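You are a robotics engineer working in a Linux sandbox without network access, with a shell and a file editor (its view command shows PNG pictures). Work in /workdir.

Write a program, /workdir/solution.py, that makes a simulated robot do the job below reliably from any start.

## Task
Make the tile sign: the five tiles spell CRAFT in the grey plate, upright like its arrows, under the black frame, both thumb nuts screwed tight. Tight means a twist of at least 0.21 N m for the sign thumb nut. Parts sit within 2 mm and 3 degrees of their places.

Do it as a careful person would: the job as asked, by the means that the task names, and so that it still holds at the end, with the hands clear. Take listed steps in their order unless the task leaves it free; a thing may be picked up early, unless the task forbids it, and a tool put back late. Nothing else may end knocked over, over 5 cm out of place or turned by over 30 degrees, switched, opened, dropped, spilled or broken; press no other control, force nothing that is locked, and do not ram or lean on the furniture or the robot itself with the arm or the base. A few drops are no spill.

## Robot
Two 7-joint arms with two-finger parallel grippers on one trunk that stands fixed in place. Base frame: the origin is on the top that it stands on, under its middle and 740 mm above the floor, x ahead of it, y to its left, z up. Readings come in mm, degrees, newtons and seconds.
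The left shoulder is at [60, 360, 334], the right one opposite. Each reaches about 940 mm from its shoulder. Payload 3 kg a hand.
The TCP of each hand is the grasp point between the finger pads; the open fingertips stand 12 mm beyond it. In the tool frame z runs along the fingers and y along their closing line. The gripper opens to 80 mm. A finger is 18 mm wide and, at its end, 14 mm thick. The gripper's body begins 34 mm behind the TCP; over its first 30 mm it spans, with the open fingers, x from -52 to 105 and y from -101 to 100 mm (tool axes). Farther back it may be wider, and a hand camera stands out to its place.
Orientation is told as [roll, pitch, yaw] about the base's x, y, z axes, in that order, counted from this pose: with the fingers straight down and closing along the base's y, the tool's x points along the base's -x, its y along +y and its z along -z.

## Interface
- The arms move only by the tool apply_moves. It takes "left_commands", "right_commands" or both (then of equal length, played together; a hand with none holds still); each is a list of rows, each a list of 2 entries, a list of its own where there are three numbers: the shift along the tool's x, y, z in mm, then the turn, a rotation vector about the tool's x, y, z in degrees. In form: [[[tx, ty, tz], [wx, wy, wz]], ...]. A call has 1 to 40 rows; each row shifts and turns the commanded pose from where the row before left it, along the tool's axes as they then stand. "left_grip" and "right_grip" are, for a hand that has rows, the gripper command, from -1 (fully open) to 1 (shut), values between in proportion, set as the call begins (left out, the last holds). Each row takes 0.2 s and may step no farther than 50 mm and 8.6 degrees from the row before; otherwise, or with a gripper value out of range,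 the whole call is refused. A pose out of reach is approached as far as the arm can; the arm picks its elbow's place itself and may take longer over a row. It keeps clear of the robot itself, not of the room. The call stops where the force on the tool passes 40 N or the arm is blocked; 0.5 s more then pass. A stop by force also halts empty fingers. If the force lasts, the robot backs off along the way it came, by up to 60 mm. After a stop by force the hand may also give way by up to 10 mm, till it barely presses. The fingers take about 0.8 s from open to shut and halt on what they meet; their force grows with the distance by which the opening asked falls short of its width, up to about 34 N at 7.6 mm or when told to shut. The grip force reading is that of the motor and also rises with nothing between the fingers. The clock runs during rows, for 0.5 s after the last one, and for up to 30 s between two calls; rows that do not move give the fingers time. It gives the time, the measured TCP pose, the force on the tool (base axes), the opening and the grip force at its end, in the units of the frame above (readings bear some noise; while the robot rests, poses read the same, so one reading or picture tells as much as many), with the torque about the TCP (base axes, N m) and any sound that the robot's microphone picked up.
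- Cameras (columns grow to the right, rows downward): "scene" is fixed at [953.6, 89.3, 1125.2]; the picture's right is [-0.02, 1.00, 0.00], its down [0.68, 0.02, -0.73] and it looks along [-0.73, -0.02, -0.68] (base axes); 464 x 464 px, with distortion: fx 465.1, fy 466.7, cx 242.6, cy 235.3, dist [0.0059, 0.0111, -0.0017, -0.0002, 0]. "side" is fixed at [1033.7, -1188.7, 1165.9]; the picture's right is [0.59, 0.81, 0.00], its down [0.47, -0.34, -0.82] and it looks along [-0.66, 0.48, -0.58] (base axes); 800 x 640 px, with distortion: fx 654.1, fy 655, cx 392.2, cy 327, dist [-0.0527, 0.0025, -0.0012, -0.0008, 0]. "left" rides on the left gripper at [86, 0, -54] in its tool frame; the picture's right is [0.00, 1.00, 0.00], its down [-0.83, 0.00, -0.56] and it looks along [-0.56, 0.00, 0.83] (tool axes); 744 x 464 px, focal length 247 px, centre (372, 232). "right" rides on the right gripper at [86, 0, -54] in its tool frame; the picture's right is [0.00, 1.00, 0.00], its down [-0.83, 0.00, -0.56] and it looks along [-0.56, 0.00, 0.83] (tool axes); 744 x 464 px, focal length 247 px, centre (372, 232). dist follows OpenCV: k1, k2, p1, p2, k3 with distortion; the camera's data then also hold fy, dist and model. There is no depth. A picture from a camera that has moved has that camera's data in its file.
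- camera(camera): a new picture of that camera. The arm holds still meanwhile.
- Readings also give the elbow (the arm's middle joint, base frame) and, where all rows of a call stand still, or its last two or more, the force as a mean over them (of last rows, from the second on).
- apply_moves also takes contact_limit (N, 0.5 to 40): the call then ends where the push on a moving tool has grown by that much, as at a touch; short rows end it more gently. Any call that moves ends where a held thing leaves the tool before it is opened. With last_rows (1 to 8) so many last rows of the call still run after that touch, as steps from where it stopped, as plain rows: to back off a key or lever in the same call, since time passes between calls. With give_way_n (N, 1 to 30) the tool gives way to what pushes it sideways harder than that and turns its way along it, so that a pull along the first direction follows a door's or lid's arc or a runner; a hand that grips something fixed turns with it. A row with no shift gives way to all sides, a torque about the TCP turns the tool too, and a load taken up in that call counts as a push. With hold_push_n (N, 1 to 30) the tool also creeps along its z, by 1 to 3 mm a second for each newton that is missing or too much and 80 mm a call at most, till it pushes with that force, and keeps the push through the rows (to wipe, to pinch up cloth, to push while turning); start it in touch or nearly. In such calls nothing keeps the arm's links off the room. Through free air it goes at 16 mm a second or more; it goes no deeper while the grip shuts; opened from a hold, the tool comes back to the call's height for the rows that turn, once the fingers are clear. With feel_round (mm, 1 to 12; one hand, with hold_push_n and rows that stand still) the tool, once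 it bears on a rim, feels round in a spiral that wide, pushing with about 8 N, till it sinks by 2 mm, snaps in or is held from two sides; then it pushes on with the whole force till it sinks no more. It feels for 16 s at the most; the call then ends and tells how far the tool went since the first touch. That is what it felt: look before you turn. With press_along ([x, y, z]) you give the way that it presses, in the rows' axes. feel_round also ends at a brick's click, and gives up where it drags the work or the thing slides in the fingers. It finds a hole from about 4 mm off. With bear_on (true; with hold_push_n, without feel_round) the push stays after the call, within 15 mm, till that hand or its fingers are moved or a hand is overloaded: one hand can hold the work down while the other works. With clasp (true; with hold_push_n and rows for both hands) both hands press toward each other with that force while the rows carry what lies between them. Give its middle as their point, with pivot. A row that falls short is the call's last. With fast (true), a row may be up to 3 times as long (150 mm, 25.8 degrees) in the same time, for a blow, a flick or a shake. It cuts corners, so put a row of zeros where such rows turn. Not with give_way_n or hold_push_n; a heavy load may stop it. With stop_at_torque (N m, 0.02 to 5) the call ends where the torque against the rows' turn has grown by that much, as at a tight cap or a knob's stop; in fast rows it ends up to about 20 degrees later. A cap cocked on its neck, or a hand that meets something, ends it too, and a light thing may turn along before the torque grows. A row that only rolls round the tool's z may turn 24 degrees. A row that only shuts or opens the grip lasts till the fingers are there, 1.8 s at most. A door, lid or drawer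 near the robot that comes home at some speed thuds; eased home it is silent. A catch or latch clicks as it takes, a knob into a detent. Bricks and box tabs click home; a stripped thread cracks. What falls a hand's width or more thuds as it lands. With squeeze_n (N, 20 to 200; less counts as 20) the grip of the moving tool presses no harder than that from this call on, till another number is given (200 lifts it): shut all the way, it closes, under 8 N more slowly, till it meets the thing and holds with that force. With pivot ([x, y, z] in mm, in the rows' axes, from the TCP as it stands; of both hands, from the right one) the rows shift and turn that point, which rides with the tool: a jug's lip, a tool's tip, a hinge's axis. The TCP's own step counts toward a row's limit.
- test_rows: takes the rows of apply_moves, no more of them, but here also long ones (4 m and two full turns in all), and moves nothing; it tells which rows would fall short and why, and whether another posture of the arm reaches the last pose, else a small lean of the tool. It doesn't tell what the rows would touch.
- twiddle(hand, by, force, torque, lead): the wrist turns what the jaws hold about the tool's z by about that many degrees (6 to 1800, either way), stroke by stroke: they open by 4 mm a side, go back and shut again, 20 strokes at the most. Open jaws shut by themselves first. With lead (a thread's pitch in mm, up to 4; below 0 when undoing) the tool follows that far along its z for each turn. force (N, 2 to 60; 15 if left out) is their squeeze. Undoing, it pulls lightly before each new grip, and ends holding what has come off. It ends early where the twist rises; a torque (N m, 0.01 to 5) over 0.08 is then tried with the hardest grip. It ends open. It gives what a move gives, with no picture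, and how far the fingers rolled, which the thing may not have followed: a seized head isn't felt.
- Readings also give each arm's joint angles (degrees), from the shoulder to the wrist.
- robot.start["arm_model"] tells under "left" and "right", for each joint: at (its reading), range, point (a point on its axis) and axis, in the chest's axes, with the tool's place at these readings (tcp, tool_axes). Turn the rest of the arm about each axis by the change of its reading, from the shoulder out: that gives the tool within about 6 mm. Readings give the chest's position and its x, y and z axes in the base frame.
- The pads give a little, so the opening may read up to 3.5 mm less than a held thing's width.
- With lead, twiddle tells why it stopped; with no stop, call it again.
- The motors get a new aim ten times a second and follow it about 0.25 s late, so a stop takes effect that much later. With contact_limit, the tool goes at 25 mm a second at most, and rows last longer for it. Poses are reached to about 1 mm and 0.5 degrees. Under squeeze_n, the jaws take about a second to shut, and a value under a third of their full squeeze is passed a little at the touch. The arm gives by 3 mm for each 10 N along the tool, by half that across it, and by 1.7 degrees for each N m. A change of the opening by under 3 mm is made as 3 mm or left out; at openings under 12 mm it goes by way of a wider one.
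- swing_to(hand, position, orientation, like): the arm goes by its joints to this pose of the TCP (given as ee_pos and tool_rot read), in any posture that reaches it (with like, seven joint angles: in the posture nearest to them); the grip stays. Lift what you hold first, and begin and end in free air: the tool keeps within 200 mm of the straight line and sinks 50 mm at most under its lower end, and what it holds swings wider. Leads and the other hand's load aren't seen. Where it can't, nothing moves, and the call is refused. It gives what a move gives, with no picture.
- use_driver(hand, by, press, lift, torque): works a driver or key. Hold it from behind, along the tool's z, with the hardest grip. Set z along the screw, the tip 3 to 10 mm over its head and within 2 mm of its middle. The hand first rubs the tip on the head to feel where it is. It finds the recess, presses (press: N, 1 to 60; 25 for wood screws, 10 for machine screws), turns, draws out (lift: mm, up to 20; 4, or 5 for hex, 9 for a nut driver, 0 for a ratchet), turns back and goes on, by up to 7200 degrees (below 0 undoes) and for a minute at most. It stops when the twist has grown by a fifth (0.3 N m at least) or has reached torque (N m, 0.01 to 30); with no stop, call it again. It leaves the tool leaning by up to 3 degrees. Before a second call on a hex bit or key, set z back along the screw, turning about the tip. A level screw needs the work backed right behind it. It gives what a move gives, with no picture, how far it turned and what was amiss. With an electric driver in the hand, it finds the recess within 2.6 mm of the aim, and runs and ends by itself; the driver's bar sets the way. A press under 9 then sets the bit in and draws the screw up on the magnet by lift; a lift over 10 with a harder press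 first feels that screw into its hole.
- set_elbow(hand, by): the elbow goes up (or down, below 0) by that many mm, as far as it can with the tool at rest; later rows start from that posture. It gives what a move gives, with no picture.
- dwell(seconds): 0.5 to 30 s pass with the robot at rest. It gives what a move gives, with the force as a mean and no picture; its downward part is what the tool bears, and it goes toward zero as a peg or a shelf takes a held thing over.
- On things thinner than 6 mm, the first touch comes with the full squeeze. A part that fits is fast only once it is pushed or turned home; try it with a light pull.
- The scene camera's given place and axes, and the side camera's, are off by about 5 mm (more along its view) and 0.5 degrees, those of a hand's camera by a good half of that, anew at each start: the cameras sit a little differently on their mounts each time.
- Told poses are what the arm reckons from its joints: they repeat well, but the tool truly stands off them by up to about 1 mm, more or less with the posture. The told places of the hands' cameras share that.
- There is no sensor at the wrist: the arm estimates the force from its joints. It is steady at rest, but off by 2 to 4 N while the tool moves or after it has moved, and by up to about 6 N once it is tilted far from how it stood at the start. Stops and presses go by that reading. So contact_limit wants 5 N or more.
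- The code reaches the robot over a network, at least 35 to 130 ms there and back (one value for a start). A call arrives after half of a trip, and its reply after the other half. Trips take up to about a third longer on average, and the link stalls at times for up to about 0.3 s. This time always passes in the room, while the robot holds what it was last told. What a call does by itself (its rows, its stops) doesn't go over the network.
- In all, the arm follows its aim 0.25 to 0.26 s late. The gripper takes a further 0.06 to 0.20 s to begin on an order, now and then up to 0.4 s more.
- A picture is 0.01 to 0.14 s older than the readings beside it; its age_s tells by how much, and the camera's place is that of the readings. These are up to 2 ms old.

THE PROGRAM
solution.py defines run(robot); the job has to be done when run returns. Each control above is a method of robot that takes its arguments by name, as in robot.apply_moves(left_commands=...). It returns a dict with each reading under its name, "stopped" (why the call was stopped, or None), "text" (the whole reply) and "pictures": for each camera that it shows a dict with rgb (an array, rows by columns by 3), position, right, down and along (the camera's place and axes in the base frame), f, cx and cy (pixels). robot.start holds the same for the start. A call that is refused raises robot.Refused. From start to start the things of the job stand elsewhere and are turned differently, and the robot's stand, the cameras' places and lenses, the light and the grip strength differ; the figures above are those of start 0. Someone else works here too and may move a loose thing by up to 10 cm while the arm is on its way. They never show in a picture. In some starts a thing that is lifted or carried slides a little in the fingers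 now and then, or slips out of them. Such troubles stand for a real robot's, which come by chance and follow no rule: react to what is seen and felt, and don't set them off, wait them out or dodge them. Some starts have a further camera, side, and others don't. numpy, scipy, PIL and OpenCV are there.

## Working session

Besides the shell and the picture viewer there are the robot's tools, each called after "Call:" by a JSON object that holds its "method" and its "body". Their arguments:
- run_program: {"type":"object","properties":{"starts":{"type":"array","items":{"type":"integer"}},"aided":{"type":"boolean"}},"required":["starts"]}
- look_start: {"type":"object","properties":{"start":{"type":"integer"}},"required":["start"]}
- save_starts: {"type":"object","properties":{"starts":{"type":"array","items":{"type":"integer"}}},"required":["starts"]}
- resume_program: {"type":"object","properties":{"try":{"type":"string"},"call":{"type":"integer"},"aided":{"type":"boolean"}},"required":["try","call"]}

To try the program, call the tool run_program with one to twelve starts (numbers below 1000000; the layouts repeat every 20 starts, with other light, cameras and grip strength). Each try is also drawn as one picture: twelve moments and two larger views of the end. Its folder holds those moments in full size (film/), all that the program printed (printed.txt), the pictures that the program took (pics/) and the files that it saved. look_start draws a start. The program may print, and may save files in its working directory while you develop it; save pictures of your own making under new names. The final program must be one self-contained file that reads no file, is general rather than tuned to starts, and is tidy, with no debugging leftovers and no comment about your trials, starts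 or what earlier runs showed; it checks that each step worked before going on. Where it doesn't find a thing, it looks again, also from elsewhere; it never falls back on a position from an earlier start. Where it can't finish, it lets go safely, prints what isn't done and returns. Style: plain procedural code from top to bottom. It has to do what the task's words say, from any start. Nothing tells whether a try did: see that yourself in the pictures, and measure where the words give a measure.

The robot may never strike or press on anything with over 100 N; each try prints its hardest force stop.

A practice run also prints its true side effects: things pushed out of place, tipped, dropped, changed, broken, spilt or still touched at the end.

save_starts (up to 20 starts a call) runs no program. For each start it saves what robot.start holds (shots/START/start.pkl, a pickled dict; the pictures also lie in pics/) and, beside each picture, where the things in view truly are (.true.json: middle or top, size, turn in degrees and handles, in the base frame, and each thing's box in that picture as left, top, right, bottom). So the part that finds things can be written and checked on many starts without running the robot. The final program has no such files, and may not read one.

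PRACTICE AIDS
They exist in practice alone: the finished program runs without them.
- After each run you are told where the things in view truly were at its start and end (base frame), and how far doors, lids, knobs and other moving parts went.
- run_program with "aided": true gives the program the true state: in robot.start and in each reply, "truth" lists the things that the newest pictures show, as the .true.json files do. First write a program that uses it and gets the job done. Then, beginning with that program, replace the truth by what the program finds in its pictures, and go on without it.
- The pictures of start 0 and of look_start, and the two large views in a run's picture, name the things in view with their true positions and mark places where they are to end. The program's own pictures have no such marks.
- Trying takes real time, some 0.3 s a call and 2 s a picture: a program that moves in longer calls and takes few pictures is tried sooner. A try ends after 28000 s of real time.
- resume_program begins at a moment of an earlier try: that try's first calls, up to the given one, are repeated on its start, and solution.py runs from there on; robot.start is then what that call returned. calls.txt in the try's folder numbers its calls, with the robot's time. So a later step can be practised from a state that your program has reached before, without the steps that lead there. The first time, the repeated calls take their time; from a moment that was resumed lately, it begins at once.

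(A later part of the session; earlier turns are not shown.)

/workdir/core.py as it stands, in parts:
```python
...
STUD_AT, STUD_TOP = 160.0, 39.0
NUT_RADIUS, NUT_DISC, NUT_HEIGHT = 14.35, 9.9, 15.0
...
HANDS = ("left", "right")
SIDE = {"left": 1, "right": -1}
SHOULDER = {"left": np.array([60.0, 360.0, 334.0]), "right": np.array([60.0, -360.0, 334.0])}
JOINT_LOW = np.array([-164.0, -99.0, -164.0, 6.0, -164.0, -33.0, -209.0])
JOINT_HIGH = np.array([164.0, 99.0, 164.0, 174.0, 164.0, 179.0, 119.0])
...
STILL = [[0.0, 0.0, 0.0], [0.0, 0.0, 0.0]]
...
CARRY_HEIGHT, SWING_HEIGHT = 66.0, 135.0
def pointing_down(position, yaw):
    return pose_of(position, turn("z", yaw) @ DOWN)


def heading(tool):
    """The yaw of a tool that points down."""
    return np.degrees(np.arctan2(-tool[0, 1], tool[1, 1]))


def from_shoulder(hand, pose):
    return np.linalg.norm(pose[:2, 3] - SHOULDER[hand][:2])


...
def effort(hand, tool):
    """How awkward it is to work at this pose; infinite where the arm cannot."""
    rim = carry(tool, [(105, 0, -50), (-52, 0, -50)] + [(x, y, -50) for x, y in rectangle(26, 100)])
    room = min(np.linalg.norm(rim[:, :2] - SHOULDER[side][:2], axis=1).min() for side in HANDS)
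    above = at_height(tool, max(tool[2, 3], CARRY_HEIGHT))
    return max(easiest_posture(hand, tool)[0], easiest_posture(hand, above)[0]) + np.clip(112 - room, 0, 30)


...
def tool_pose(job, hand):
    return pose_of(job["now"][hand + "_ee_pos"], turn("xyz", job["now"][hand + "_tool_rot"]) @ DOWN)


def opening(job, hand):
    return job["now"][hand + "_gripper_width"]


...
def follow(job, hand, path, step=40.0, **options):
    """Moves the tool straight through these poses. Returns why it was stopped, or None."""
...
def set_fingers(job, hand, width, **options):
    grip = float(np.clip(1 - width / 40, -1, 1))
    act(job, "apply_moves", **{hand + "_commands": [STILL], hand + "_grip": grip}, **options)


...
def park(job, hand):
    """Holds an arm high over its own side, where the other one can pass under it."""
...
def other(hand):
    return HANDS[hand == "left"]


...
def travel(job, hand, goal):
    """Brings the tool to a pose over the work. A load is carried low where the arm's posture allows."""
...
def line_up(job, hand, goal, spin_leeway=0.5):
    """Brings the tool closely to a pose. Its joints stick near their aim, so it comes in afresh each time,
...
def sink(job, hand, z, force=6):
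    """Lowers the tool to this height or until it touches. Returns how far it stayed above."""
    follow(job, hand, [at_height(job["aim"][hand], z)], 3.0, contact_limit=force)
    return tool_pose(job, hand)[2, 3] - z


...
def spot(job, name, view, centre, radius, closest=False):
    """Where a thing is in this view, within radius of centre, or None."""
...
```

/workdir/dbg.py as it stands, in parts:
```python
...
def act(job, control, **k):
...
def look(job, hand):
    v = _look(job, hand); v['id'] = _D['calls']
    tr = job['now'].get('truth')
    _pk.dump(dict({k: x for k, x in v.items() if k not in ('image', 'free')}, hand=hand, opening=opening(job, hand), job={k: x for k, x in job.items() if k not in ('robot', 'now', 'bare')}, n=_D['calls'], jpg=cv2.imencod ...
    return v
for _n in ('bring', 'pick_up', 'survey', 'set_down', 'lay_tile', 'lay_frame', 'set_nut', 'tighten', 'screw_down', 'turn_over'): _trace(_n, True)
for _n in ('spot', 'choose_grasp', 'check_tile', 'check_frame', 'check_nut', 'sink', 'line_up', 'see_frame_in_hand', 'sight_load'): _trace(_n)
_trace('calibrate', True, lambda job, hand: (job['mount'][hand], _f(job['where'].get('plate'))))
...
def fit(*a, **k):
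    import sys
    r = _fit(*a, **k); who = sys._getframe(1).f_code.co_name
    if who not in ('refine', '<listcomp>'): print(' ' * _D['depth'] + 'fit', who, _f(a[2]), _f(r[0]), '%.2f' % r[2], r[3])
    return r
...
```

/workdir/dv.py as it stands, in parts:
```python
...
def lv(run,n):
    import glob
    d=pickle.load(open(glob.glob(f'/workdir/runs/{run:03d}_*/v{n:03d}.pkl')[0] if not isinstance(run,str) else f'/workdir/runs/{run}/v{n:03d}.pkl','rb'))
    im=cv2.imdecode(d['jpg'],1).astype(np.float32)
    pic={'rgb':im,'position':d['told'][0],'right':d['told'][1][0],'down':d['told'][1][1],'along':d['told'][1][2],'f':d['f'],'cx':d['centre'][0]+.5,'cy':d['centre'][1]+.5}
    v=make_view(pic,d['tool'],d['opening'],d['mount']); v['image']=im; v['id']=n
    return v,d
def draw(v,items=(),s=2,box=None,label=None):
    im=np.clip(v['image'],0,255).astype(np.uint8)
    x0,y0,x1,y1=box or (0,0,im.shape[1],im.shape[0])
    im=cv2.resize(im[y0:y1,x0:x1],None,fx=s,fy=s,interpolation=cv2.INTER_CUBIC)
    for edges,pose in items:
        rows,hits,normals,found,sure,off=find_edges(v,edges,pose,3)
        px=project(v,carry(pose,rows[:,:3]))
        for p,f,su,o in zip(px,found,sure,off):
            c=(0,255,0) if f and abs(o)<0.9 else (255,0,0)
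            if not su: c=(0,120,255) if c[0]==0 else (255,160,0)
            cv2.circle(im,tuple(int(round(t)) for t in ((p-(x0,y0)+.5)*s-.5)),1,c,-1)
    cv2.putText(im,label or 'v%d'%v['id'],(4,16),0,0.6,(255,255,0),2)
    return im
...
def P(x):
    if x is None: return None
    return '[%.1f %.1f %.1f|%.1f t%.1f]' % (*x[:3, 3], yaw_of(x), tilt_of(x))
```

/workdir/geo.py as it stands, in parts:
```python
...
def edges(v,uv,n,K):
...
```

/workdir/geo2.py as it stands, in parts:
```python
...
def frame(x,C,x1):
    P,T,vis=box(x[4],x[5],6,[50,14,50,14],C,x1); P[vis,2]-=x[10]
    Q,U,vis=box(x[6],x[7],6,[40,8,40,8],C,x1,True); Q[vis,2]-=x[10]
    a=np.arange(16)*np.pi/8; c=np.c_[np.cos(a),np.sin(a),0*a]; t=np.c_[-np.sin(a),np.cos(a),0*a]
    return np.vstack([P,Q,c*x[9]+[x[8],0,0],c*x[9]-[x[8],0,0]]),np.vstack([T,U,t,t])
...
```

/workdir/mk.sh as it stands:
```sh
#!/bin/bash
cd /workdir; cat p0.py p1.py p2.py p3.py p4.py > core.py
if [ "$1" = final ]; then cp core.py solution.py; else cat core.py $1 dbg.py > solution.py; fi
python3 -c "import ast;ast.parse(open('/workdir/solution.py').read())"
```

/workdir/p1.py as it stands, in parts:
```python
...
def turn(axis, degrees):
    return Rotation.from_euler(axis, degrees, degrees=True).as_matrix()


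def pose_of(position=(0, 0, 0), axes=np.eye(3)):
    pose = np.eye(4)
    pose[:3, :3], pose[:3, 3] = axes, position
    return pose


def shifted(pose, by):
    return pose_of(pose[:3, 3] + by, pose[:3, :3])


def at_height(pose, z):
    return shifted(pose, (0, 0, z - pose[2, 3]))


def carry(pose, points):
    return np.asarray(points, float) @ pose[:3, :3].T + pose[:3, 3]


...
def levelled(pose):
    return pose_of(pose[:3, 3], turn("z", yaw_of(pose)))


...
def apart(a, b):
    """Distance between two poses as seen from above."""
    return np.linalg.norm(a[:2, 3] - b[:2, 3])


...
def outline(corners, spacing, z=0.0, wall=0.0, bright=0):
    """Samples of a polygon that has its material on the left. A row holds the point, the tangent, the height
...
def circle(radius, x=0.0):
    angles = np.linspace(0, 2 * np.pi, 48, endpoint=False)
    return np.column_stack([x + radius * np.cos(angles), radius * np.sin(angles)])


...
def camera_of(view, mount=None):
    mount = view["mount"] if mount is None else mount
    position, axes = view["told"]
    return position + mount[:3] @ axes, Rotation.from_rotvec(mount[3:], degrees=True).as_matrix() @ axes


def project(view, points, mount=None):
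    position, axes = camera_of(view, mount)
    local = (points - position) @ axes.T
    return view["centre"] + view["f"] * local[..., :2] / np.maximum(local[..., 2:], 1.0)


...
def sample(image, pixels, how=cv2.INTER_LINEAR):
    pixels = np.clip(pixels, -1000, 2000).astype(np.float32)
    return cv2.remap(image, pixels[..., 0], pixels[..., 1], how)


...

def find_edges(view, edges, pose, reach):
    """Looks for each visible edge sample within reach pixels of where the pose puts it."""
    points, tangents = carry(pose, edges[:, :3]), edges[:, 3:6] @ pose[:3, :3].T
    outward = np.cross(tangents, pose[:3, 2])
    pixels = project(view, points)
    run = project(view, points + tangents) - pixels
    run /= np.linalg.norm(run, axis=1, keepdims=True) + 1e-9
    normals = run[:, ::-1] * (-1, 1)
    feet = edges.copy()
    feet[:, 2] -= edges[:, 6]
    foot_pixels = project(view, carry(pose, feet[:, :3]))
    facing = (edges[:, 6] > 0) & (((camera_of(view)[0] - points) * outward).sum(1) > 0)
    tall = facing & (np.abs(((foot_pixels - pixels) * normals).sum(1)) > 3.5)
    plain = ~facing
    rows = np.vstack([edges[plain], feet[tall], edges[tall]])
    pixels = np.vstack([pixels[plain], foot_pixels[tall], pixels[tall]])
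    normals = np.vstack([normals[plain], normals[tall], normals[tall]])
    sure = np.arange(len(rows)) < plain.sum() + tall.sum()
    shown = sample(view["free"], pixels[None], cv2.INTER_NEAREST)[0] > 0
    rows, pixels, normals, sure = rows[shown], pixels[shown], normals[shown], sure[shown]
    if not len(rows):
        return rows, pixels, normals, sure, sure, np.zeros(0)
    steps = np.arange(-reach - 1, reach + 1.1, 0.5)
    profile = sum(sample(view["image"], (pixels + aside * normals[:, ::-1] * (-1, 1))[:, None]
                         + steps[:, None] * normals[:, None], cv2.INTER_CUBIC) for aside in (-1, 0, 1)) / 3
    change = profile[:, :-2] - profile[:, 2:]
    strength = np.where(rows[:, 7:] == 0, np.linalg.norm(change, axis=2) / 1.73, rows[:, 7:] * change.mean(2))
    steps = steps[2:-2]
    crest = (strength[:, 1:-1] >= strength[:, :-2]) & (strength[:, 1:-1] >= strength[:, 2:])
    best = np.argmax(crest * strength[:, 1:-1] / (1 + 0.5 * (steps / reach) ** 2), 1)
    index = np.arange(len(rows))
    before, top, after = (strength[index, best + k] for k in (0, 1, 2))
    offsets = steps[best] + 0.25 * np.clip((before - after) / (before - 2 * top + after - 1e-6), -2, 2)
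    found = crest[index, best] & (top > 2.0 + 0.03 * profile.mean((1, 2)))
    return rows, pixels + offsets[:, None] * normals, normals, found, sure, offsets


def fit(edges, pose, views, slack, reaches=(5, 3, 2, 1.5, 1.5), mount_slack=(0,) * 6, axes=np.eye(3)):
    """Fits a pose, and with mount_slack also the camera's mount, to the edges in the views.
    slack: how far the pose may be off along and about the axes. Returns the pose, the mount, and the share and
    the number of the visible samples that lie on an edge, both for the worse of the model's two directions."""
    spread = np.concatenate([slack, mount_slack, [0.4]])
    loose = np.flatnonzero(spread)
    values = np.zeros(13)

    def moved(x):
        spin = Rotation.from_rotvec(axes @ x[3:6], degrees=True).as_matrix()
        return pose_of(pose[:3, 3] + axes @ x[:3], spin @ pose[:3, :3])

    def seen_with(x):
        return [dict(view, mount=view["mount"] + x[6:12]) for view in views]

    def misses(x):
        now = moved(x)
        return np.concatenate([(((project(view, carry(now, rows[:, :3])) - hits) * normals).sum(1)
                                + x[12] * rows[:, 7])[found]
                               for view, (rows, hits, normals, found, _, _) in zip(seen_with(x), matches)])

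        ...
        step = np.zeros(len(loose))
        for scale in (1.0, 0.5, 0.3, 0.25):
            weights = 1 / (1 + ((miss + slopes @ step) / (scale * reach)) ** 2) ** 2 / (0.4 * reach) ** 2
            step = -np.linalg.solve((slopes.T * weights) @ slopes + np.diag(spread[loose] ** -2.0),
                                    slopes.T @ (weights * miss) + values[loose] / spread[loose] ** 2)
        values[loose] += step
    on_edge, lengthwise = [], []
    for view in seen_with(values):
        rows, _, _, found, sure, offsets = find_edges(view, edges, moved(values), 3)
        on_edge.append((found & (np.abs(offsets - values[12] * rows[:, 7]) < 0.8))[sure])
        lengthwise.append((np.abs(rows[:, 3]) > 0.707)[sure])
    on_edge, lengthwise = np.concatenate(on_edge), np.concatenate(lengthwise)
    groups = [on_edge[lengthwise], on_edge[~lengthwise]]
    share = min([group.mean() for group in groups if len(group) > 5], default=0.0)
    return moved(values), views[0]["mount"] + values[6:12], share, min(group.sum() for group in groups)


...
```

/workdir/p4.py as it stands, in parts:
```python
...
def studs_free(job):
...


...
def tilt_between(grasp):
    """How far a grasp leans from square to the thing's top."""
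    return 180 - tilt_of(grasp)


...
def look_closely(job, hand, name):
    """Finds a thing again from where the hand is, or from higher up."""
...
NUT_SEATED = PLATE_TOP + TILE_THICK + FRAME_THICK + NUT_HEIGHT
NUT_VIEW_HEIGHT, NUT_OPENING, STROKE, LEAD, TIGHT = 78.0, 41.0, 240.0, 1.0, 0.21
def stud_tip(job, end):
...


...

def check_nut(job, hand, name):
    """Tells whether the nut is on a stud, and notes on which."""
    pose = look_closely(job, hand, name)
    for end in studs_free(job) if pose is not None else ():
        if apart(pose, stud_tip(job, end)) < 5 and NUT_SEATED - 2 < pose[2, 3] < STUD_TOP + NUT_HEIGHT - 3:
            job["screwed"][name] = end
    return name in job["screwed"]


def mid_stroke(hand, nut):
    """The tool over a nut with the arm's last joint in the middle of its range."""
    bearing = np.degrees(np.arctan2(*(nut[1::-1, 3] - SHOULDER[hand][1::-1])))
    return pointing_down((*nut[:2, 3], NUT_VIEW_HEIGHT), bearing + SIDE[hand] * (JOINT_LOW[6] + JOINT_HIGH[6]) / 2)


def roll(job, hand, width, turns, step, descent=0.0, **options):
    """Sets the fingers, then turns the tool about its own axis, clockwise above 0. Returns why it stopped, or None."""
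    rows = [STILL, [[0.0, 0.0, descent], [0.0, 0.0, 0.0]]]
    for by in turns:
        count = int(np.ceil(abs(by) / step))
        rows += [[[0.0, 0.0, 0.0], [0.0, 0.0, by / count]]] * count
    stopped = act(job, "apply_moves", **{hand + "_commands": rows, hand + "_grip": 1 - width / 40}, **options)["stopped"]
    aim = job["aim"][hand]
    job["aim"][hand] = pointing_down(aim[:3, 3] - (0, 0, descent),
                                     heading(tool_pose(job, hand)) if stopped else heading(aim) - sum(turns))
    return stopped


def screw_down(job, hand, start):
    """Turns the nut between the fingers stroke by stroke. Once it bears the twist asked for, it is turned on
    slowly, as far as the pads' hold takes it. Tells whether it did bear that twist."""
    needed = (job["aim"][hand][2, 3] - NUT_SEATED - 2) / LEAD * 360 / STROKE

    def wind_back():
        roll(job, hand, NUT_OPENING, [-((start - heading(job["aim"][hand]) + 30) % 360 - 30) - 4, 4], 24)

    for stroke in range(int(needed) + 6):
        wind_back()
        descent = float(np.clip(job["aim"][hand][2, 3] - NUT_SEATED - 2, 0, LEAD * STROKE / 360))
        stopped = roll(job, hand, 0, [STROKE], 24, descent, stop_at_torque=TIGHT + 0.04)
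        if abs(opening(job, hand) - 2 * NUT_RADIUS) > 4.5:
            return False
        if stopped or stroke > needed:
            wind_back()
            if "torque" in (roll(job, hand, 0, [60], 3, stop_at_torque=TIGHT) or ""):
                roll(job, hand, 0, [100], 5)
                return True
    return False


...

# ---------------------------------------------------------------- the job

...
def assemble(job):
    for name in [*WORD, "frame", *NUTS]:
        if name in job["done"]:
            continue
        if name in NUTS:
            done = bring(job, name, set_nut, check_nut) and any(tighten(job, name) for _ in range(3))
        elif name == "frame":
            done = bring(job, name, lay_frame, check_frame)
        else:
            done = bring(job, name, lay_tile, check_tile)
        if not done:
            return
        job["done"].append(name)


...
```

```bash
cd /workdir && python3 - <<'EOF'
s=open('p1.py').read()
s=s.replace('''    rows = np.vstack([edges[plain], feet[tall], edges[tall]])
    pixels = np.vstack([pixels[plain], foot_pixels[tall], pixels[tall]])
    normals = np.vstack([normals[plain], normals[tall], normals[tall]])
    sure = np.arange(len(rows)) < plain.sum() + tall.sum()
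    shown = sample(view["free"], pixels[None], cv2.INTER_NEAREST)[0] > 0
    rows, pixels, normals, sure = rows[shown], pixels[shown], normals[shown], sure[shown]
    if not len(rows):
        return rows, pixels, normals, sure, sure, np.zeros(0)
''','''    source = np.concatenate([np.flatnonzero(which) for which in (~facing, tall, tall)])
    rows = np.vstack([edges[~facing], feet[tall], edges[tall]])
    pixels = np.vstack([pixels[~facing], foot_pixels[tall], pixels[tall]])
    shown = sample(view["free"], pixels[None], cv2.INTER_NEAREST)[0] > 0
    expected = source[shown & (np.arange(len(rows)) < len(rows) - tall.sum())]
    rows, pixels, source, normals = rows[shown], pixels[shown], source[shown], normals[source[shown]]
    if not len(rows):
        return rows, pixels, normals, np.zeros(0), source, expected
''').replace('''    plain = ~facing
''','')
s=s.replace('''    return rows, pixels + offsets[:, None] * normals, normals, found, sure, offsets
''','''    hits = pixels + offsets[:, None] * normals
    return rows[found], hits[found], normals[found], offsets[found], source[found], expected
''')
s=s.replace('''    """Looks for each visible edge sample within reach pixels of where the pose puts it."""''','''    """Looks for each visible edge sample, and for the foot of a wall that faces the camera, within reach pixels of
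    where the pose puts it. Returns for those found their rows, pixels, normals, offsets and sample numbers, and
    then the numbers of all samples that should show."""''')
s=s.replace('''        return np.concatenate([(((project(view, carry(now, rows[:, :3])) - hits) * normals).sum(1)
                                + x[12] * rows[:, 7])[found]
                               for view, (rows, hits, normals, found, _, _) in zip(seen_with(x), matches)])''','''        return np.concatenate([((project(view, carry(now, rows[:, :3])) - hits) * normals).sum(1) + x[12] * rows[:, 7]
                               for view, (rows, hits, normals, *_) in zip(seen_with(x), matches)])''')
s=s.replace('''        rows, _, _, found, sure, offsets = find_edges(view, edges, moved(values), 3)
        on_edge.append((found & (np.abs(offsets - values[12] * rows[:, 7]) < 0.8))[sure])
        lengthwise.append((np.abs(rows[:, 3]) > 0.707)[sure])''','''        rows, _, _, offsets, source, expected = find_edges(view, edges, moved(values), 3)
        on_edge.append(np.isin(expected, source[np.abs(offsets - values[12] * rows[:, 7]) < 0.8]))
        lengthwise.append(np.abs(edges[expected, 3]) > 0.707)''')
open('p1.py','w').write(s)

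s=open('dv.py').read()
s=s.replace('''        rows,hits,normals,found,sure,off=find_edges(v,edges,pose,3)
        px=project(v,carry(pose,rows[:,:3]))
        for p,f,su,o in zip(px,found,sure,off):
            c=(0,255,0) if f and abs(o)<0.9 else (255,0,0)
            if not su: c=(0,120,255) if c[0]==0 else (255,160,0)
''','''        rows,hits,normals,off,src,exp=find_edges(v,edges,pose,3)
        good=np.abs(off)<0.9; bad=exp[~np.isin(exp,src[good])]
        px=project(v,carry(pose,np.vstack([rows[good,:3],edges[bad,:3]])))
        for i,p in enumerate(px):
            c=(0,255,0) if i<good.sum() else (255,0,0)
''')
open('dv.py','w').write(s)

s=open('p4.py').read()
a=s.index('def check_nut'); b=s.index('# ---------------------------------------------------------------- the job')
s=s[:a]+'''def mid_stroke(hand, nut):
    """The tool over a nut with the arm's last joint in the middle of its range."""
    bearing = np.degrees(np.arctan2(*(nut[1::-1, 3] - SHOULDER[hand][1::-1])))
    return pointing_down((*nut[:2, 3], NUT_VIEW_HEIGHT), bearing + SIDE[hand] * (JOINT_LOW[6] + JOINT_HIGH[6]) / 2)


def turning_hand(job, name):
    """The hand that has the most room to turn this nut."""
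    nut = job["where"][name]
    return min(HANDS, key=lambda hand: effort(hand, mid_stroke(hand, nut)) + 0.3 * (hand in job["parked"])
               + max(430 - from_shoulder(hand, nut), 0) / 20)


def roll(job, hand, width, by, step=24.0, descent=0.0):
    """Sets the fingers, then turns the tool about its own axis, clockwise above 0. Returns why it stopped, or None."""
    count = int(abs(by) / step) + 1
    rows = [STILL, [[0.0, 0.0, descent], [0.0, 0.0, 0.0]]] + [[[0.0, 0.0, 0.0], [0.0, 0.0, by / count]]] * count
    stopped = act(job, "apply_moves", **{hand + "_commands": rows, hand + "_grip": 1 - width / 40})["stopped"]
    goal = job["aim"][hand] @ pose_of((0, 0, descent), turn("z", by))
    job["aim"][hand] = tool_pose(job, hand) if stopped else goal
    return stopped


def roll_to(job, hand, middle, angle):
    """Turns the open hand to this angle, clockwise from the middle of its stroke."""
    return roll(job, hand, NUT_OPENING, angle - ((heading(middle) - heading(job["aim"][hand]) + 180) % 360 - 180))


def see_on_stud(job, hand, name):
    """Places a nut on a stud by its top rim, seen from two sides. Tells whether it is there."""
    nut, views = job["where"][name], []
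    middle = mid_stroke(hand, nut)
    park(job, other(hand))
    if apart(job["aim"][hand], middle) < 5 and job["aim"][hand][2, 3] < SWING_HEIGHT - 5:
        set_fingers(job, hand, NUT_OPENING)
        follow(job, hand, [at_height(job["aim"][hand], NUT_VIEW_HEIGHT)], 20.0)
    turned = SIDE[hand] * (job["now"][hand + "_joint angles"][6] - (JOINT_LOW[6] + JOINT_HIGH[6]) / 2)
    offset = (heading(job["aim"][hand]) - heading(middle) + 180) % 360 - 180
    if (apart(job["aim"][hand], middle) > 5 or abs(turned - offset) > 40 or tilt_between(job["aim"][hand]) > 1
            or job["aim"][hand][2, 3] > NUT_VIEW_HEIGHT + 5) and not travel(job, hand, middle):
        return False
    for angle in (75, -75):
        roll_to(job, hand, middle, angle)
        views.append(look(job, hand))
    rim = outline(circle(NUT_RADIUS + 0.1), 2.0)
    pose, _, share, _ = max((fit(rim, at_height(levelled(nut), z), views, (4, 4, 4, 0, 0, 0), (7, 4, 2, 1.5, 1.5))
                             for z in NUT_SEATED + np.array([0, 3, 6])), key=lambda result: result[2])
    if share < 0.62 or not NUT_SEATED - 2.5 < pose[2, 3] < STUD_TOP + NUT_HEIGHT - 3:
        return False
    job["where"][name] = pose
    return True


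def check_nut(job, _, name):
    """Tells whether the nut is on a stud, and notes on which."""
    hand = turning_hand(job, name)
    end = min(studs_free(job), key=lambda end: apart(job["where"][name], stud_tip(job, end)))
    if see_on_stud(job, hand, name) and apart(job["where"][name], stud_tip(job, end)) < 6:
        job["screwed"][name] = end
    else:
        look_closely(job, hand, name)
    return name in job["screwed"]


def twist_borne(job, hand):
    """Turns the nut a little further and lets go. Returns the twist that the tool sheds as it does."""
    roll(job, hand, 0, 7.5, 4.0)
    loaded = job["now"][hand + "_moment"][2]
    set_fingers(job, hand, NUT_OPENING)
    return loaded - job["now"][hand + "_moment"][2]


def screw_down(job, hand, middle):
    """Runs the nut between the fingers down, stroke by stroke, and then turns it slowly as far as the pads' hold
    takes it. Tells whether it bears the twist asked for."""
    lowest = NUT_SEATED + 2
    strokes = int(np.ceil((job["aim"][hand][2, 3] - lowest) / LEAD * 360 / STROKE)) + 1
    for stroke in range(strokes + 4):
        descent = float(np.clip(job["aim"][hand][2, 3] - lowest, 0, LEAD * STROKE / 360))
        by, step = (STROKE, 24.0) if stroke < strokes else (STROKE / 2, 6.0)
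        if (roll_to(job, hand, middle, -STROKE / 2) or roll(job, hand, 0, by, step, descent)
                or abs(opening(job, hand) - 2 * NUT_RADIUS) > 4.5):
            return False
        if stroke >= strokes and any(twist_borne(job, hand) >= TIGHT for _ in range(8)):
            return True
    return False


def tighten(job, name):
    """Screws down a nut that is on its stud. Tells whether it is tight and sits on the frame."""
    hand = turning_hand(job, name)
    seen = apart(job["aim"][hand], job["where"][name]) < 5
    for _ in range(3):
        if not seen and not see_on_stud(job, hand, name):
            continue
        nut = job["where"][name]
        grip = pointing_down((*nut[:2, 3], max(nut[2, 3], NUT_SEATED) + 2), heading(job["aim"][hand]))
        line_up(job, hand, shifted(grip, (0, 0, 13)))
        tight = sink(job, hand, grip[2, 3]) < 2 and screw_down(job, hand, mid_stroke(hand, nut))
        seen = see_on_stud(job, hand, name)
        if tight and seen and job["where"][name][2, 3] < NUT_SEATED + 2:
            return True
    return False


'''+s[b:]
s=s.replace("and any(tighten(job, name) for _ in range(3))","and tighten(job, name)")
open('p4.py','w').write(s)
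d=open('dbg.py').read()
d=d.replace("'check_nut', 'sink',","'check_nut', 'twist_borne', 'see_on_stud', 'sink',")
open('dbg.py','w').write(d)
EOF
./mk.sh; cat > t20.py <<'EOF'
from dv import *
rim=outline(circle(NUT_RADIUS+0.1),2.0)
for ns in ((56,62),(114,120),(153,160)):
    vs=[lv(20,n)[0] for n in ns]
    c=np.array([251.5,-235,42.]) if ns[0]>100 else np.array([269,83,42.])
    print(ns,[(P(r[0]),round(r[2],2)) for r in (fit(rim,at_height(pose_of(c),z),vs,(4,4,4,0,0,0),(7,4,2,1.5,1.5)) for z in (42,45,48))])
for n in (43,101,93,120,153,160,178,185,207):
    v,d=lv(20,n); job=d['job']
    name='second nut' if n>100 else 'first nut'
    print(n,P(spot(job,name,v,job['where'][name][:3,3],25)))
EOF
python3 t20.py
```

```text
(56, 62) [('[268.0 83.9 37.0|0.0 t0.0]', np.float64(0.5)), ('[268.2 83.9 47.3|0.0 t0.0]', np.float64(0.83)), ('[268.2 83.8 47.4|0.0 t0.0]', np.float64(0.8))]
(114, 120) [('[250.9 -236.3 37.3|0.0 t0.0]', np.float64(0.37)), ('[251.7 -235.8 47.8|0.0 t0.0]', np.float64(0.67)), ('[251.7 -235.8 47.8|0.0 t0.0]', np.float64(0.67))]
(153, 160) [('[252.1 -234.3 42.0|0.0 t0.0]', np.float64(0.8)), ('[252.1 -234.3 42.0|0.0 t0.0]', np.float64(0.78)), ('[252.6 -233.9 44.4|0.0 t0.0]', np.float64(0.24))]
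43 [282.0 294.5 22.4|-0.0 t0.0]
101 [293.0 -377.8 22.1|0.0 t0.0]
93 [270.4 82.5 41.9|-0.0 t0.0]
120 [265.3 -247.0 50.6|0.4 t42.8]
153 [252.0 -233.2 43.4|-0.0 t0.0]
160 None
178 None
185 None
207 None
```

```bash
cd /workdir && python3 - <<'EOF'
s=open('p1.py').read()
a=s.index('def find_edges'); b=s.index('def fit(')
s=s[:a]+'''def find_edges(view, edges, pose, reach):
    """Looks for each visible edge sample within reach pixels of where the pose puts it. Of a wall that faces the
    camera, the foot is sure to show, and the top may."""
    points, tangents = carry(pose, edges[:, :3]), edges[:, 3:6] @ pose[:3, :3].T
    outward = np.cross(tangents, pose[:3, 2])
    pixels = project(view, points)
    run = project(view, points + tangents) - pixels
    run /= np.linalg.norm(run, axis=1, keepdims=True) + 1e-9
    normals = run[:, ::-1] * (-1, 1)
    feet = edges.copy()
    feet[:, 2] -= edges[:, 6]
    foot_pixels = project(view, carry(pose, feet[:, :3]))
    facing = (edges[:, 6] > 0) & (((camera_of(view)[0] - points) * outward).sum(1) > 0)
    tall = facing & (np.abs(((foot_pixels - pixels) * normals).sum(1)) > 3.5)
    plain = ~facing
    rows = np.vstack([edges[plain], feet[tall], edges[tall]])
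    pixels = np.vstack([pixels[plain], foot_pixels[tall], pixels[tall]])
    normals = np.vstack([normals[plain], normals[tall], normals[tall]])
    sure = np.arange(len(rows)) < plain.sum() + tall.sum()
    shown = sample(view["free"], pixels[None], cv2.INTER_NEAREST)[0] > 0
    rows, pixels, normals, sure = rows[shown], pixels[shown], normals[shown], sure[shown]
    if not len(rows):
        return rows, pixels, normals, sure, sure, np.zeros(0)
'''+s[s.index('    steps = np.arange(-reach - 1'):]
s=s.replace('''    hits = pixels + offsets[:, None] * normals
    return rows[found], hits[found], normals[found], offsets[found], source[found], expected
''','''    return rows, pixels + offsets[:, None] * normals, normals, found, sure, offsets
''')
s=s.replace('''        return np.concatenate([((project(view, carry(now, rows[:, :3])) - hits) * normals).sum(1) + x[12] * rows[:, 7]
                               for view, (rows, hits, normals, *_) in zip(seen_with(x), matches)])''','''        return np.concatenate([(((project(view, carry(now, rows[:, :3])) - hits) * normals).sum(1)
                                + x[12] * rows[:, 7])[found]
                               for view, (rows, hits, normals, found, _, _) in zip(seen_with(x), matches)])''')
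s=s.replace('''        rows, _, _, offsets, source, expected = find_edges(view, edges, moved(values), 3)
        on_edge.append(np.isin(expected, source[np.abs(offsets - values[12] * rows[:, 7]) < 0.8]))
        lengthwise.append(np.abs(edges[expected, 3]) > 0.707)''','''        rows, _, _, found, sure, offsets = find_edges(view, edges, moved(values), 3)
        on_edge.append((found & (np.abs(offsets - values[12] * rows[:, 7]) < 0.8))[sure])
        lengthwise.append((np.abs(rows[:, 3]) > 0.707)[sure])''')
open('p1.py','w').write(s)
s=open('dv.py').read()
s=s.replace('''        rows,hits,normals,off,src,exp=find_edges(v,edges,pose,3)
        good=np.abs(off)<0.9; bad=exp[~np.isin(exp,src[good])]
        px=project(v,carry(pose,np.vstack([rows[good,:3],edges[bad,:3]])))
        for i,p in enumerate(px):
            c=(0,255,0) if i<good.sum() else (255,0,0)
''','''        rows,hits,normals,found,sure,off=find_edges(v,edges,pose,3)
        px=project(v,carry(pose,rows[:,:3]))
        for p,f,su,o in zip(px,found,sure,off):
            c=(0,255,0) if f and abs(o)<0.9 else (255,0,0)
            if not su: c=(0,120,255) if c[0]==0 else (255,160,0)
''')
open('dv.py','w').write(s)

s=open('p4.py').read()
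a=s.index('def see_on_stud'); b=s.index('def check_nut')
s=s[:a]+'''def see_on_stud(job, hand, name):
    """Places a nut on a stud by its top rim, seen from two sides. Tells whether it is there."""
    nut, views = job["where"][name], []
    middle = mid_stroke(hand, nut)
    park(job, other(hand))
    if not travel(job, hand, middle):
        return False
    for angle in (75, -75):
        roll_to(job, hand, middle, angle)
        views.append(look(job, hand))
    rim = outline(circle(NUT_RADIUS + 0.1), 2.0)
    fits = [fit(rim, at_height(levelled(nut), NUT_SEATED + rise), views, (4, 4, 4, 0, 0, 0), (7, 4, 2, 1.5, 1.5))
            for rise in (0, 3, 6)]
    share, pose = max(((share * (-2.5 < pose[2, 3] - NUT_SEATED < 9), pose) for pose, _, share, _ in fits),
                      key=lambda pair: pair[0])
    if share > 0.55:
        job["where"][name] = pose
    return share > 0.55


'''+s[b:]
s=s.replace('''        seen = see_on_stud(job, hand, name)
        if tight''','''        set_fingers(job, hand, NUT_OPENING)
        follow(job, hand, [at_height(job["aim"][hand], NUT_VIEW_HEIGHT)], 20.0)
        roll_to(job, hand, mid_stroke(hand, nut), 0)
        seen = see_on_stud(job, hand, name)
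        if tight''')
open('p4.py','w').write(s)
EOF
./mk.sh; python3 t20.py | tail -9
```

```text
43 [282.0 294.5 22.4|-0.0 t0.0]
101 [293.0 -377.8 22.1|0.0 t0.0]
93 [270.4 82.5 41.9|-0.0 t0.0]
120 None
153 None
160 None
178 None
185 None
207 None
```

Call:
{"method": "run_program", "body": {"starts": [0,1], "aided": true}}

```text
start 0: the program ran to its end; ended at 290 s after 252 calls; force stops 0; side effects: none; picture: runs/021_start0/film.png
truly, at the start (base frame, mm): sign plate middle [345.0, 45.0, 19.0], turned 90.0 degrees; purple letter tile middle [207.0, -268.0, 20.0], turned 105.0 degrees; green letter tile middle [229.0, -355.0, 20.0], turned -165.0 degrees; yellow letter tile middle [294.0, -245.0, 20.0], turned 105.0 degrees; red letter tile middle [229.0, 299.0, 20.0], turned -6.0 degrees; blue letter tile middle [238.0, 388.0, 20.0], turned 84.0 degrees; sign frame middle [196.0, 17.0, 23.0], turned 97.0 degrees; sign thumb nut middle [351.0, -348.0, 16.0], turned 149.0 degrees; sign thumb nut middle [312.0, 401.0, 16.0], turned 23.0 degrees; right tile board middle [278.0, 339.0, 8.0], turned 84.0 degrees
truly, at the end (base frame, mm): sign plate middle [345.0, 45.0, 19.0], turned 90.0 degrees; purple letter tile middle [207.0, -268.0, 20.0], turned 105.0 degrees; green letter tile middle [229.0, -355.0, 20.0], turned -165.0 degrees; yellow letter tile middle [294.0, -245.0, 20.0], turned 105.0 degrees; red letter tile middle [457.0, 215.0, 5.0], turned -7.0 degrees; blue letter tile middle [238.0, 388.0, 20.0], turned 84.0 degrees; sign frame middle [196.0, 17.0, 23.0], turned 97.0 degrees; sign thumb nut middle [351.0, -348.0, 16.0], turned 149.0 degrees; sign thumb nut middle [312.0, 401.0, 16.0], turned 23.0 degrees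; right tile board middle [278.0, 339.0, 8.0], turned 84.0 degrees; frame rest board middle [196.0, 17.0, 10.0], turned 97.0 degrees
truly, parts that move: first print browser page turns from -55 (shut) to 55 (open) degrees: -44 at the start, -44 to -44 on the way, -44 at the end
                                                             
                                                                                                                                                                                                        
                                                                                                                                                                                                        
                                                                                                                                                                                                        
                                                                                                                                                                                                        
                                                                                                                                                                                                        
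                                                                                                                                                                                                        
                                                                                                                                                                                                        
                                                                                                                                                                                                        
                                                                                                                                                                                                        
                                                                                                                                                                                                        
                                                                                                                                                                                                        
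                                                                                                                                                                                                        
END [] {} 252 calls 300 s

start 1: the program ran to its end; ended at 374 s after 306 calls; force stops 0; side effects: none; picture: runs/021_start1/film.png
truly, at the start (base frame, mm): sign plate middle [388.0, -65.0, 19.0], turned 91.0 degrees; purple letter tile middle [259.0, -363.0, 20.0], turned 89.0 degrees; green letter tile middle [257.0, -453.0, 20.0], turned 179.0 degrees; yellow letter tile middle [349.0, -365.0, 20.0], turned 89.0 degrees; red letter tile middle [320.0, 186.0, 20.0], turned 14.0 degrees; blue letter tile middle [298.0, 273.0, 20.0], turned 104.0 degrees; sign frame middle [234.0, -89.0, 23.0], turned 93.0 degrees; sign thumb nut middle [360.0, -477.0, 16.0], turned -134.0 degrees; sign thumb nut middle [405.0, 316.0, 16.0], turned -116.0 degrees; left tile board middle [303.0, -409.0, 8.0], turned 89.0 degrees; right tile board middle [353.0, 241.0, 8.0], turned 104.0 degrees
truly, at the end (base frame, mm): sign plate middle [388.0, -65.0, 19.0], turned 91.0 degrees; purple letter tile middle [304.0, -364.0, 16.0], turned 89.0 degrees; green letter tile middle [387.0, -65.0, 16.0], turned 91.0 degrees; yellow letter tile middle [389.0, -124.0, 16.0], turned 92.0 degrees; red letter tile middle [391.0, -181.0, 16.0], turned 92.0 degrees; blue letter tile middle [386.0, -7.0, 16.0], turned 92.0 degrees; sign frame middle [234.0, -89.0, 23.0], turned 93.0 degrees; sign thumb nut middle [360.0, -477.0, 16.0], turned -134.0 degrees; sign thumb nut middle [405.0, 316.0, 16.0], turned -116.0 degrees; first print browser page middle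 [287.0, 642.0, 553.0], turned to -44.0 degrees (shut -55.0, open 55.0); second print browser page middle [304.0, 707.0, 553.0], turned to -36.0 degrees (shut -55.0, open 55.0)
truly, parts that move: first print browser page turns from -55 (shut) to 55 (open) degrees: -44 at the start, -44 to -44 on the way, -44 at the end; second print browser page turns from -55 (shut) to 55 (open) degrees: -36 at the start, -36 to -36 on the way, -36 at the end
                                           
                                                                                                                                                                                                        
                                                                                                                                                                                                        
                                                                                                                                                                                                        
                                                                                                                                                                                                        
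                                                                                                                                                                                                        
                                                                                                                                                                                                        
                                                                                                                                                                                                        
                                                                                                                                                                                                        
                                                                                                                                                                                                        
                                                                                                                                                                                                        
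                                                                                                                                                                                                        
                                                                                                                                                                                                        
END ['C', 'R', 'A', 'F'] {} 306 calls 373 s
```

```bash
cd /workdir && ./lg 021_start0 170 | sed 's/ F \[[^]]*\]//' | head -130
```

```text
>survey  (plate frame C R A F T first nut second nut)
 #1 2s r swing T[429.8 -389.9 539.9|-0.0 t0.2] w79.9 q [ -4 -32   0 119   0  93  -4] M-0.10 G0  
 #2 7s l swing T[460.2 299.5 299.6|180.0 t0.2] w79.9 q [   8  -23    1  147    0   55 -172] M0.09 G0  
 spot  plate v3 (390 300 11.00) 300 = P[345.2 43.1 7.8|90.2 t0.1] 
 spot  frame v3 (390 300 22) 300 = P[194.5 14.7 21.1|96.3 t0.0] 
 spot  C v3 (390 300 22) 300 = P[228.9 297.3 20.9|-6.2 t0.0] 
 spot  R v3 (390 300 22) 300 = None 
 spot  A v3 (390 300 22) 300 = None 
 spot  F v3 (390 300 22) 300 = P[238.9 386.5 22.1|84.1 t0.0] 
 spot  T v3 (390 300 22) 300 = None 
 spot  first nut v3 (390 300 22) 300 = P[313.2 399.5 21.1|0.0 t0.0] 
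 spot  second nut v3 (390 300 22) 300 = None 
 #4 18s r swing T[460.4 -300.4 300.0|-180.0 t0.2] w79.9 q [   8  -23    0  147    0   55 -172] M0.05 G0  
 spot  R v5 (390 -300 22) 300 = P[292.8 -242.2 22.2|104.7 t0.0] 
 spot  A v5 (390 -300 22) 300 = P[227.6 -353.8 22.6|-166.2 t0.0] 
 spot  T v5 (390 -300 22) 300 = P[204.6 -265.4 22.9|104.2 t0.0] 
 spot  second nut v5 (390 -300 22) 300 = P[352.2 -346.9 19.9|-0.0 t0.0] 
survey  = True 
>calibrate  left
 #6 25s r swing T[430.2 -389.7 540.3|0.2 t0.1] w79.9 q [ -5 -32   0 119   0  93  -5] M-0.28 G0  
 #7 26s l swing T[344.9 43.0 134.5|-179.7 t0.4] w79.9 q [  24    2   24  152   -3   27 -130] M0.18 G0  
 spot  plate v8 [345.22  43.12   7.79] 40 = P[345.4 43.4 8.5|90.1 t0.1] 
 #9 32s l swing T[345.8 -27.1 135.1|-0.1 t0.3] w79.9 q [ 51   9   2 141   0  30  54] M-0.07 G0  
 spot  plate v10 [345.22  43.12   7.79] 40 = P[342.1 46.9 8.2|90.0 t0.3] 
 #11 39s l swing T[345.4 43.0 135.0|90.3 t0.3] w79.9 q [ -40   24   82  149  -42   36 -192] M0.06 G0  
 spot  plate v12 [345.22  43.12   7.79] 40 = P[342.2 43.2 8.4|90.1 t0.1] 
 #13 44s l swing T[345.3 -27.0 135.5|-89.7 t0.2] w79.9 q [ 50   9   3 141  -1  30 -36] M0.00 G0  
 spot  plate v14 [345.22  43.12   7.79] 40 = P[345.6 46.9 8.1|90.1 t0.1] 
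 fit calibrate (v8 v10 v12 v14) P[343.8 45.1 11.0|90.1 t0.0] 0.98 515
calibrate  = True (array([-2.09,  2.67, -1.2 ,  0.09, -0.11,  0.02]), 'P[343.8 45.1 11.0|90.1 t0.0]')
>calibrate  right
 #15 48s l swing T[430.6 388.9 540.1|-0.0 t0.0] w79.9 q [ -4 -32   0 119   0  93  -4] M0.08 G0  
 #16 52s r swing T[344.1 45.4 134.7|-179.8 t0.1] w79.9 q [  50   11    5  139   -2   31 -124] M-0.02 G0  
 spot  plate v17 [343.78  45.07  11.  ] 40 = P[348.9 46.0 13.4|90.4 t0.2] 
 #18 58s r swing T[343.6 114.9 135.0|0.3 t0.2] w79.9 q [ 56  18   3 127  -2  35  60] M-0.13 G0  
 spot  plate v19 [343.78  45.07  11.  ] 40 = P[339.5 43.6 14.3|90.2 t0.5] 
 #20 61s r swing T[344.0 44.8 135.6|90.1 t0.1] w79.9 q [ 47  11   8 139  -2  31 -34] M-0.02 G0  
 spot  plate v21 [343.78  45.07  11.  ] 40 = P[345.4 40.0 13.5|90.3 t0.0] 
 #22 66s r swing T[343.3 114.6 134.9|-89.9 t0.2] w79.9 q [  19   24   40  126  -25   38 -194] M-0.01 G0  
 spot  plate v23 [343.78  45.07  11.  ] 40 = P[342.9 49.2 13.7|90.3 t0.3] 
 fit calibrate (v17 v19 v21 v23) P[344.2 44.6 11.0|90.4 t0.0] 0.93 582
calibrate  = True (array([-0.5 ,  2.95,  4.82, -0.16, -0.46, -0.18]), 'P[344.2 44.6 11.0|90.4 t0.0]')
>bring  C  
 >pick_up  C
  choose_grasp  C = (right T[0.0 0.0 5.0|180.0 t0.0] True) 
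  #25 68s r apply T[343.2 114.7 134.9|-90.0 t0.2] w66.1 q [  19   24   40  126  -25   38 -194] M0.00 G0  
  #26 REFUSED swing_to it found no way there; nothing moved
 pick_up  = None 
 >pick_up  C
   #27 74s r swing T[429.8 -390.4 540.4|-0.2 t0.2] w66.1 q [ -4 -32   0 119   0  93  -4] M-0.03 G0  
  choose_grasp  C = (left T[0.0 0.0 5.0|180.0 t0.0] True) 
  #29 74s l apply T[430.6 389.0 540.0|-0.0 t0.0] w66.1 q [ -4 -32   0 119   0  93  -4] M0.08 G0  
  #30 79s l swing T[290.0 274.6 134.3|174.0 t0.1] w66.1 q [-62  14  92 155 151 -29  49] M0.23 G0  
  #32 81s l apply T[229.5 297.6 66.2|173.9 t0.1] w66.1 q [-24   9  63 169 132 -10  80] M0.12 G0  
  spot  C v33 [228.93 297.25  20.88] 25 = P[227.8 298.8 24.8|-6.0 t0.0] 
  #35 83s l apply T[227.4 298.7 43.6|174.0 t0.2] w66.1 q [ 25  10  14 167 138  -4  74] M-0.01 G0  
  #36 85s l apply T[228.1 299.1 29.7|173.9 t0.1] w66.1 q [ 37  14   1 166 142   0  69] M0.15 G0  
  #37 86s l apply T[228.1 299.1 29.8|173.9 t0.2] w53.3 q [ 37  14   1 166 142   0  69] M0.12 G34 [] 
 pick_up  = (left True) 
 >lay_tile  left
   #38 test left hand would fall short: row 13, 14, 15, 16, 17 (row 13: joint 5, 6 at its end (1 is at the shoulder); short by 10.0 mm and 6.0 degrees; another posture of
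   #39 89s l apply T[290.3 276.4 135.1|174.0 t0.1] w53.3 q [-64  15  94 155 148 -30  53] M0.12 G34  
   #40 REFUSED swing_to it found no way there; nothing moved
  sight_load  left T[345.0 -71.1 66.0|-89.6 t0.0] = False 
 lay_tile  = False 
 >set_down  left
  #42 92s l apply T[456.0 214.8 65.7|173.9 t0.1] w53.3 q [  4  34  21 117 158 -33  35] M0.15 G34  
  #43 93s l apply T[455.8 215.3 30.0|173.9 t0.1] w53.3 q [  4  39  22 117 152 -30  41] M0.11 G34  
  #44 95s l apply T[455.8 215.5 14.7|174.0 t0.1] w53.3 q [  5  41  21 116 151 -29  42] M0.25 G34  STOP row 7 (left hand): touch was asked; the commanded
  #45 96s l apply T[455.8 215.5 14.6|174.0 t0.1] w65.3 q [  5  41  21 116 151 -29  42] M0.26 G0  
  #46 98s l apply T[456.4 215.6 66.0|173.9 t0.2] w65.3 q [  4  34  21 117 158 -33  35] M0.09 G0  
 set_down  = None 
 >pick_up  C
  choose_grasp  C = (left T[0.0 0.0 5.0|180.0 t0.0] True) 
  #48 99s l apply T[456.4 215.3 65.8|174.0 t0.1] w65.3 q [  4  34  21 117 158 -33  35] M0.07 G0  
  #50 100s l apply T[456.4 215.3 65.8|173.9 t0.1] w65.3 q [  4  34  21 117 158 -33  35] M0.10 G0  
  spot  C v51 [455.52 215.54   9.67] 25 = P[455.6 215.6 9.4|-6.2 t0.0] 
  #53 102s l apply T[456.8 215.8 28.5|173.9 t0.2] w65.3 q [  4  39  22 116 152 -30  41] M-0.02 G0  
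  #54 103s l apply T[456.3 215.9 14.6|174.0 t0.1] w65.3 q [  5  41  21 116 151 -29  42] M0.07 G0  
  #55 105s l apply T[456.3 215.9 14.7|174.0 t0.1] w53.3 q [  5  40  21 116 151 -29  42] M0.06 G34 [] 
 pick_up  = (left True) 
 >lay_tile  left
   #56 test left hand would fall short: row 9, 10, 11, 12, 13, 14, 15, 16, 17, 18 (row 9: joint 5, 6 at its end (1 is at the shoulder); short by 18.0 mm and 15.0 degrees;
   #57 106s l apply T[455.3 216.3 76.4|173.9 t0.6] w53.3 q [  7  31  18 118 163 -33  30] M0.21 G34  
  sight_load  left T[345.0 -70.7 66.0|-89.6 t0.0] = False 
 lay_tile  = False 
 >set_down  left
  #59 108s l apply T[455.7 214.9 66.3|173.9 t0.1] w53.3 q [  6  33  19 117 160 -33  33] M0.26 G34  
  #60 109s l apply T[455.6 215.4 30.6|173.9 t0.1] w53.3 q [  5  38  21 116 154 -30  39] M0.25 G34  
  #61 111s l apply T[456.0 215.3 14.5|173.9 t0.1] w53.3 q [  5  41  22 116 149 -29  43] M0.36 G34  STOP row 7 (left hand): touch was asked; the command
  #62 112s l apply T[456.0 215.4 14.5|173.9 t0.1] w65.3 q [  5  41  22 116 149 -29  43] M0.32 G0  
  #63 114s l apply T[455.4 215.1 66.1|173.9 t0.2] w65.3 q [  6  33  19 117 160 -33  33] M0.12 G0  
 set_down  = None 
 >pick_up  C
  choose_grasp  C = (left T[0.0 0.0 5.0|180.0 t0.0] True) 
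  #65 114s l apply T[455.5 214.7 65.9|173.9 t0.1] w65.3 q [  6  33  19 117 160 -33  33] M0.13 G0  
  #67 116s l apply T[455.5 214.7 65.9|173.9 t0.1] w65.3 q [  6  33  19 117 160 -33  33] M0.12 G0  
  spot  C v68 [455.35 215.38   9.23] 25 = P[455.4 215.6 9.3|-6.2 t0.0] 
  #70 118s l apply T[455.5 215.8 28.7|173.9 t0.1] w65.3 q [  3  39  24 117 150 -30  43] M0.20 G0  
  #71 119s l apply T[455.5 215.7 14.2|173.9 t0.1] w65.3 q [  4  41  22 116 149 -29  44] M0.35 G0  
  #72 121s l apply T[455.5 215.7 14.3|173.9 t0.1] w53.3 q [  4  41  22 116 149 -29  44] M0.37 G34 [] 
 pick_up  = (left True) 
 >lay_tile  left
   #73 test left hand would fall short: row 9, 10, 11, 12, 13, 14, 15, 16, 17, 18 (row 9: joint 5, 6 at its end (1 is at the shoulder); short by 21.0 mm and 18.0 degrees;
   #74 122s l apply T[454.6 215.8 77.1|173.9 t0.2] w53.3 q [  8  32  17 118 164 -33  30] M0.15 G33  
  sight_load  left T[345.0 -71.3 66.0|-89.6 t0.0] = False 
 lay_tile  = False 
 >set_down  left
  #76 124s l apply T[454.8 215.0 65.7|173.9 t0.3] w53.3 q [  5  33  20 118 159 -32  34] M0.16 G34  
  #77 125s l apply T[455.2 214.6 30.2|173.9 t0.3] w53.3 q [  6  38  21 117 153 -30  40] M0.40 G34  
  #78 127s l apply T[455.0 214.8 14.4|173.8 t0.2] w53.3 q [  6  40  20 116 152 -28  41] M0.18 G34  STOP row 7 (left hand): touch was asked; the comman
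  #79 128s l apply T[455.0 214.8 14.3|173.9 t0.2] w65.3 q [  6  40  20 116 152 -28  41] M0.16 G0  
  #80 129s l apply T[454.9 214.8 65.8|173.8 t0.4] w65.3 q [  3  34  23 118 156 -33  37] M-0.01 G0  
 set_down  = None 
 >pick_up  C
  choose_grasp  C = (left T[0.0 0.0 5.0|180.0 t0.0] True) 
  #82 130s l apply T[454.9 214.7 65.7|173.9 t0.2] w65.3 q [  3  34  23 118 156 -33  37] M0.01 G0  
  #84 132s l apply T[454.9 214.7 65.7|173.9 t0.2] w65.3 q [  3  34  23 118 156 -33  37] M0.00 G0  
  spot  C v85 [454.93 214.82   9.39] 25 = P[455.2 215.0 9.5|-6.3 t0.0] 
  #87 134s l apply T[455.2 215.2 27.8|173.3 t0.2] w65.3 q [  4  39  23 117 150 -30  42] M0.18 G0  
  #88 135s l apply T[454.9 214.6 14.3|173.4 t0.2] w65.3 q [  5  40  22 117 149 -28  43] M0.15 G0  
  #89 137s l apply T[454.9 214.5 14.3|173.4 t0.2] w53.3 q [  5  40  22 117 149 -28  43] M0.14 G33 [] 
 pick_up  = (left True) 
 >lay_tile  left
   #90 test left hand would fall short: row 9, 10, 11, 12, 13, 14, 15, 16, 17, 18 (row 9: joint 5, 6 at its end (1 is at the shoulder); short by 8.0 mm and 6.0 degrees; a
   #91 138s l apply T[454.3 215.1 79.0|173.3 t0.4] w53.3 q [  7  31  17 118 164 -33  29] M0.17 G34  
  sight_load  left T[345.0 -71.6 66.0|-89.6 t0.0] = False 
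 lay_tile  = False 
 >set_down  left
  #93 140s l apply T[455.1 215.0 66.3|173.4 t0.4] w53.3 q [  5  33  21 118 158 -32  35] M0.20 G34  
```

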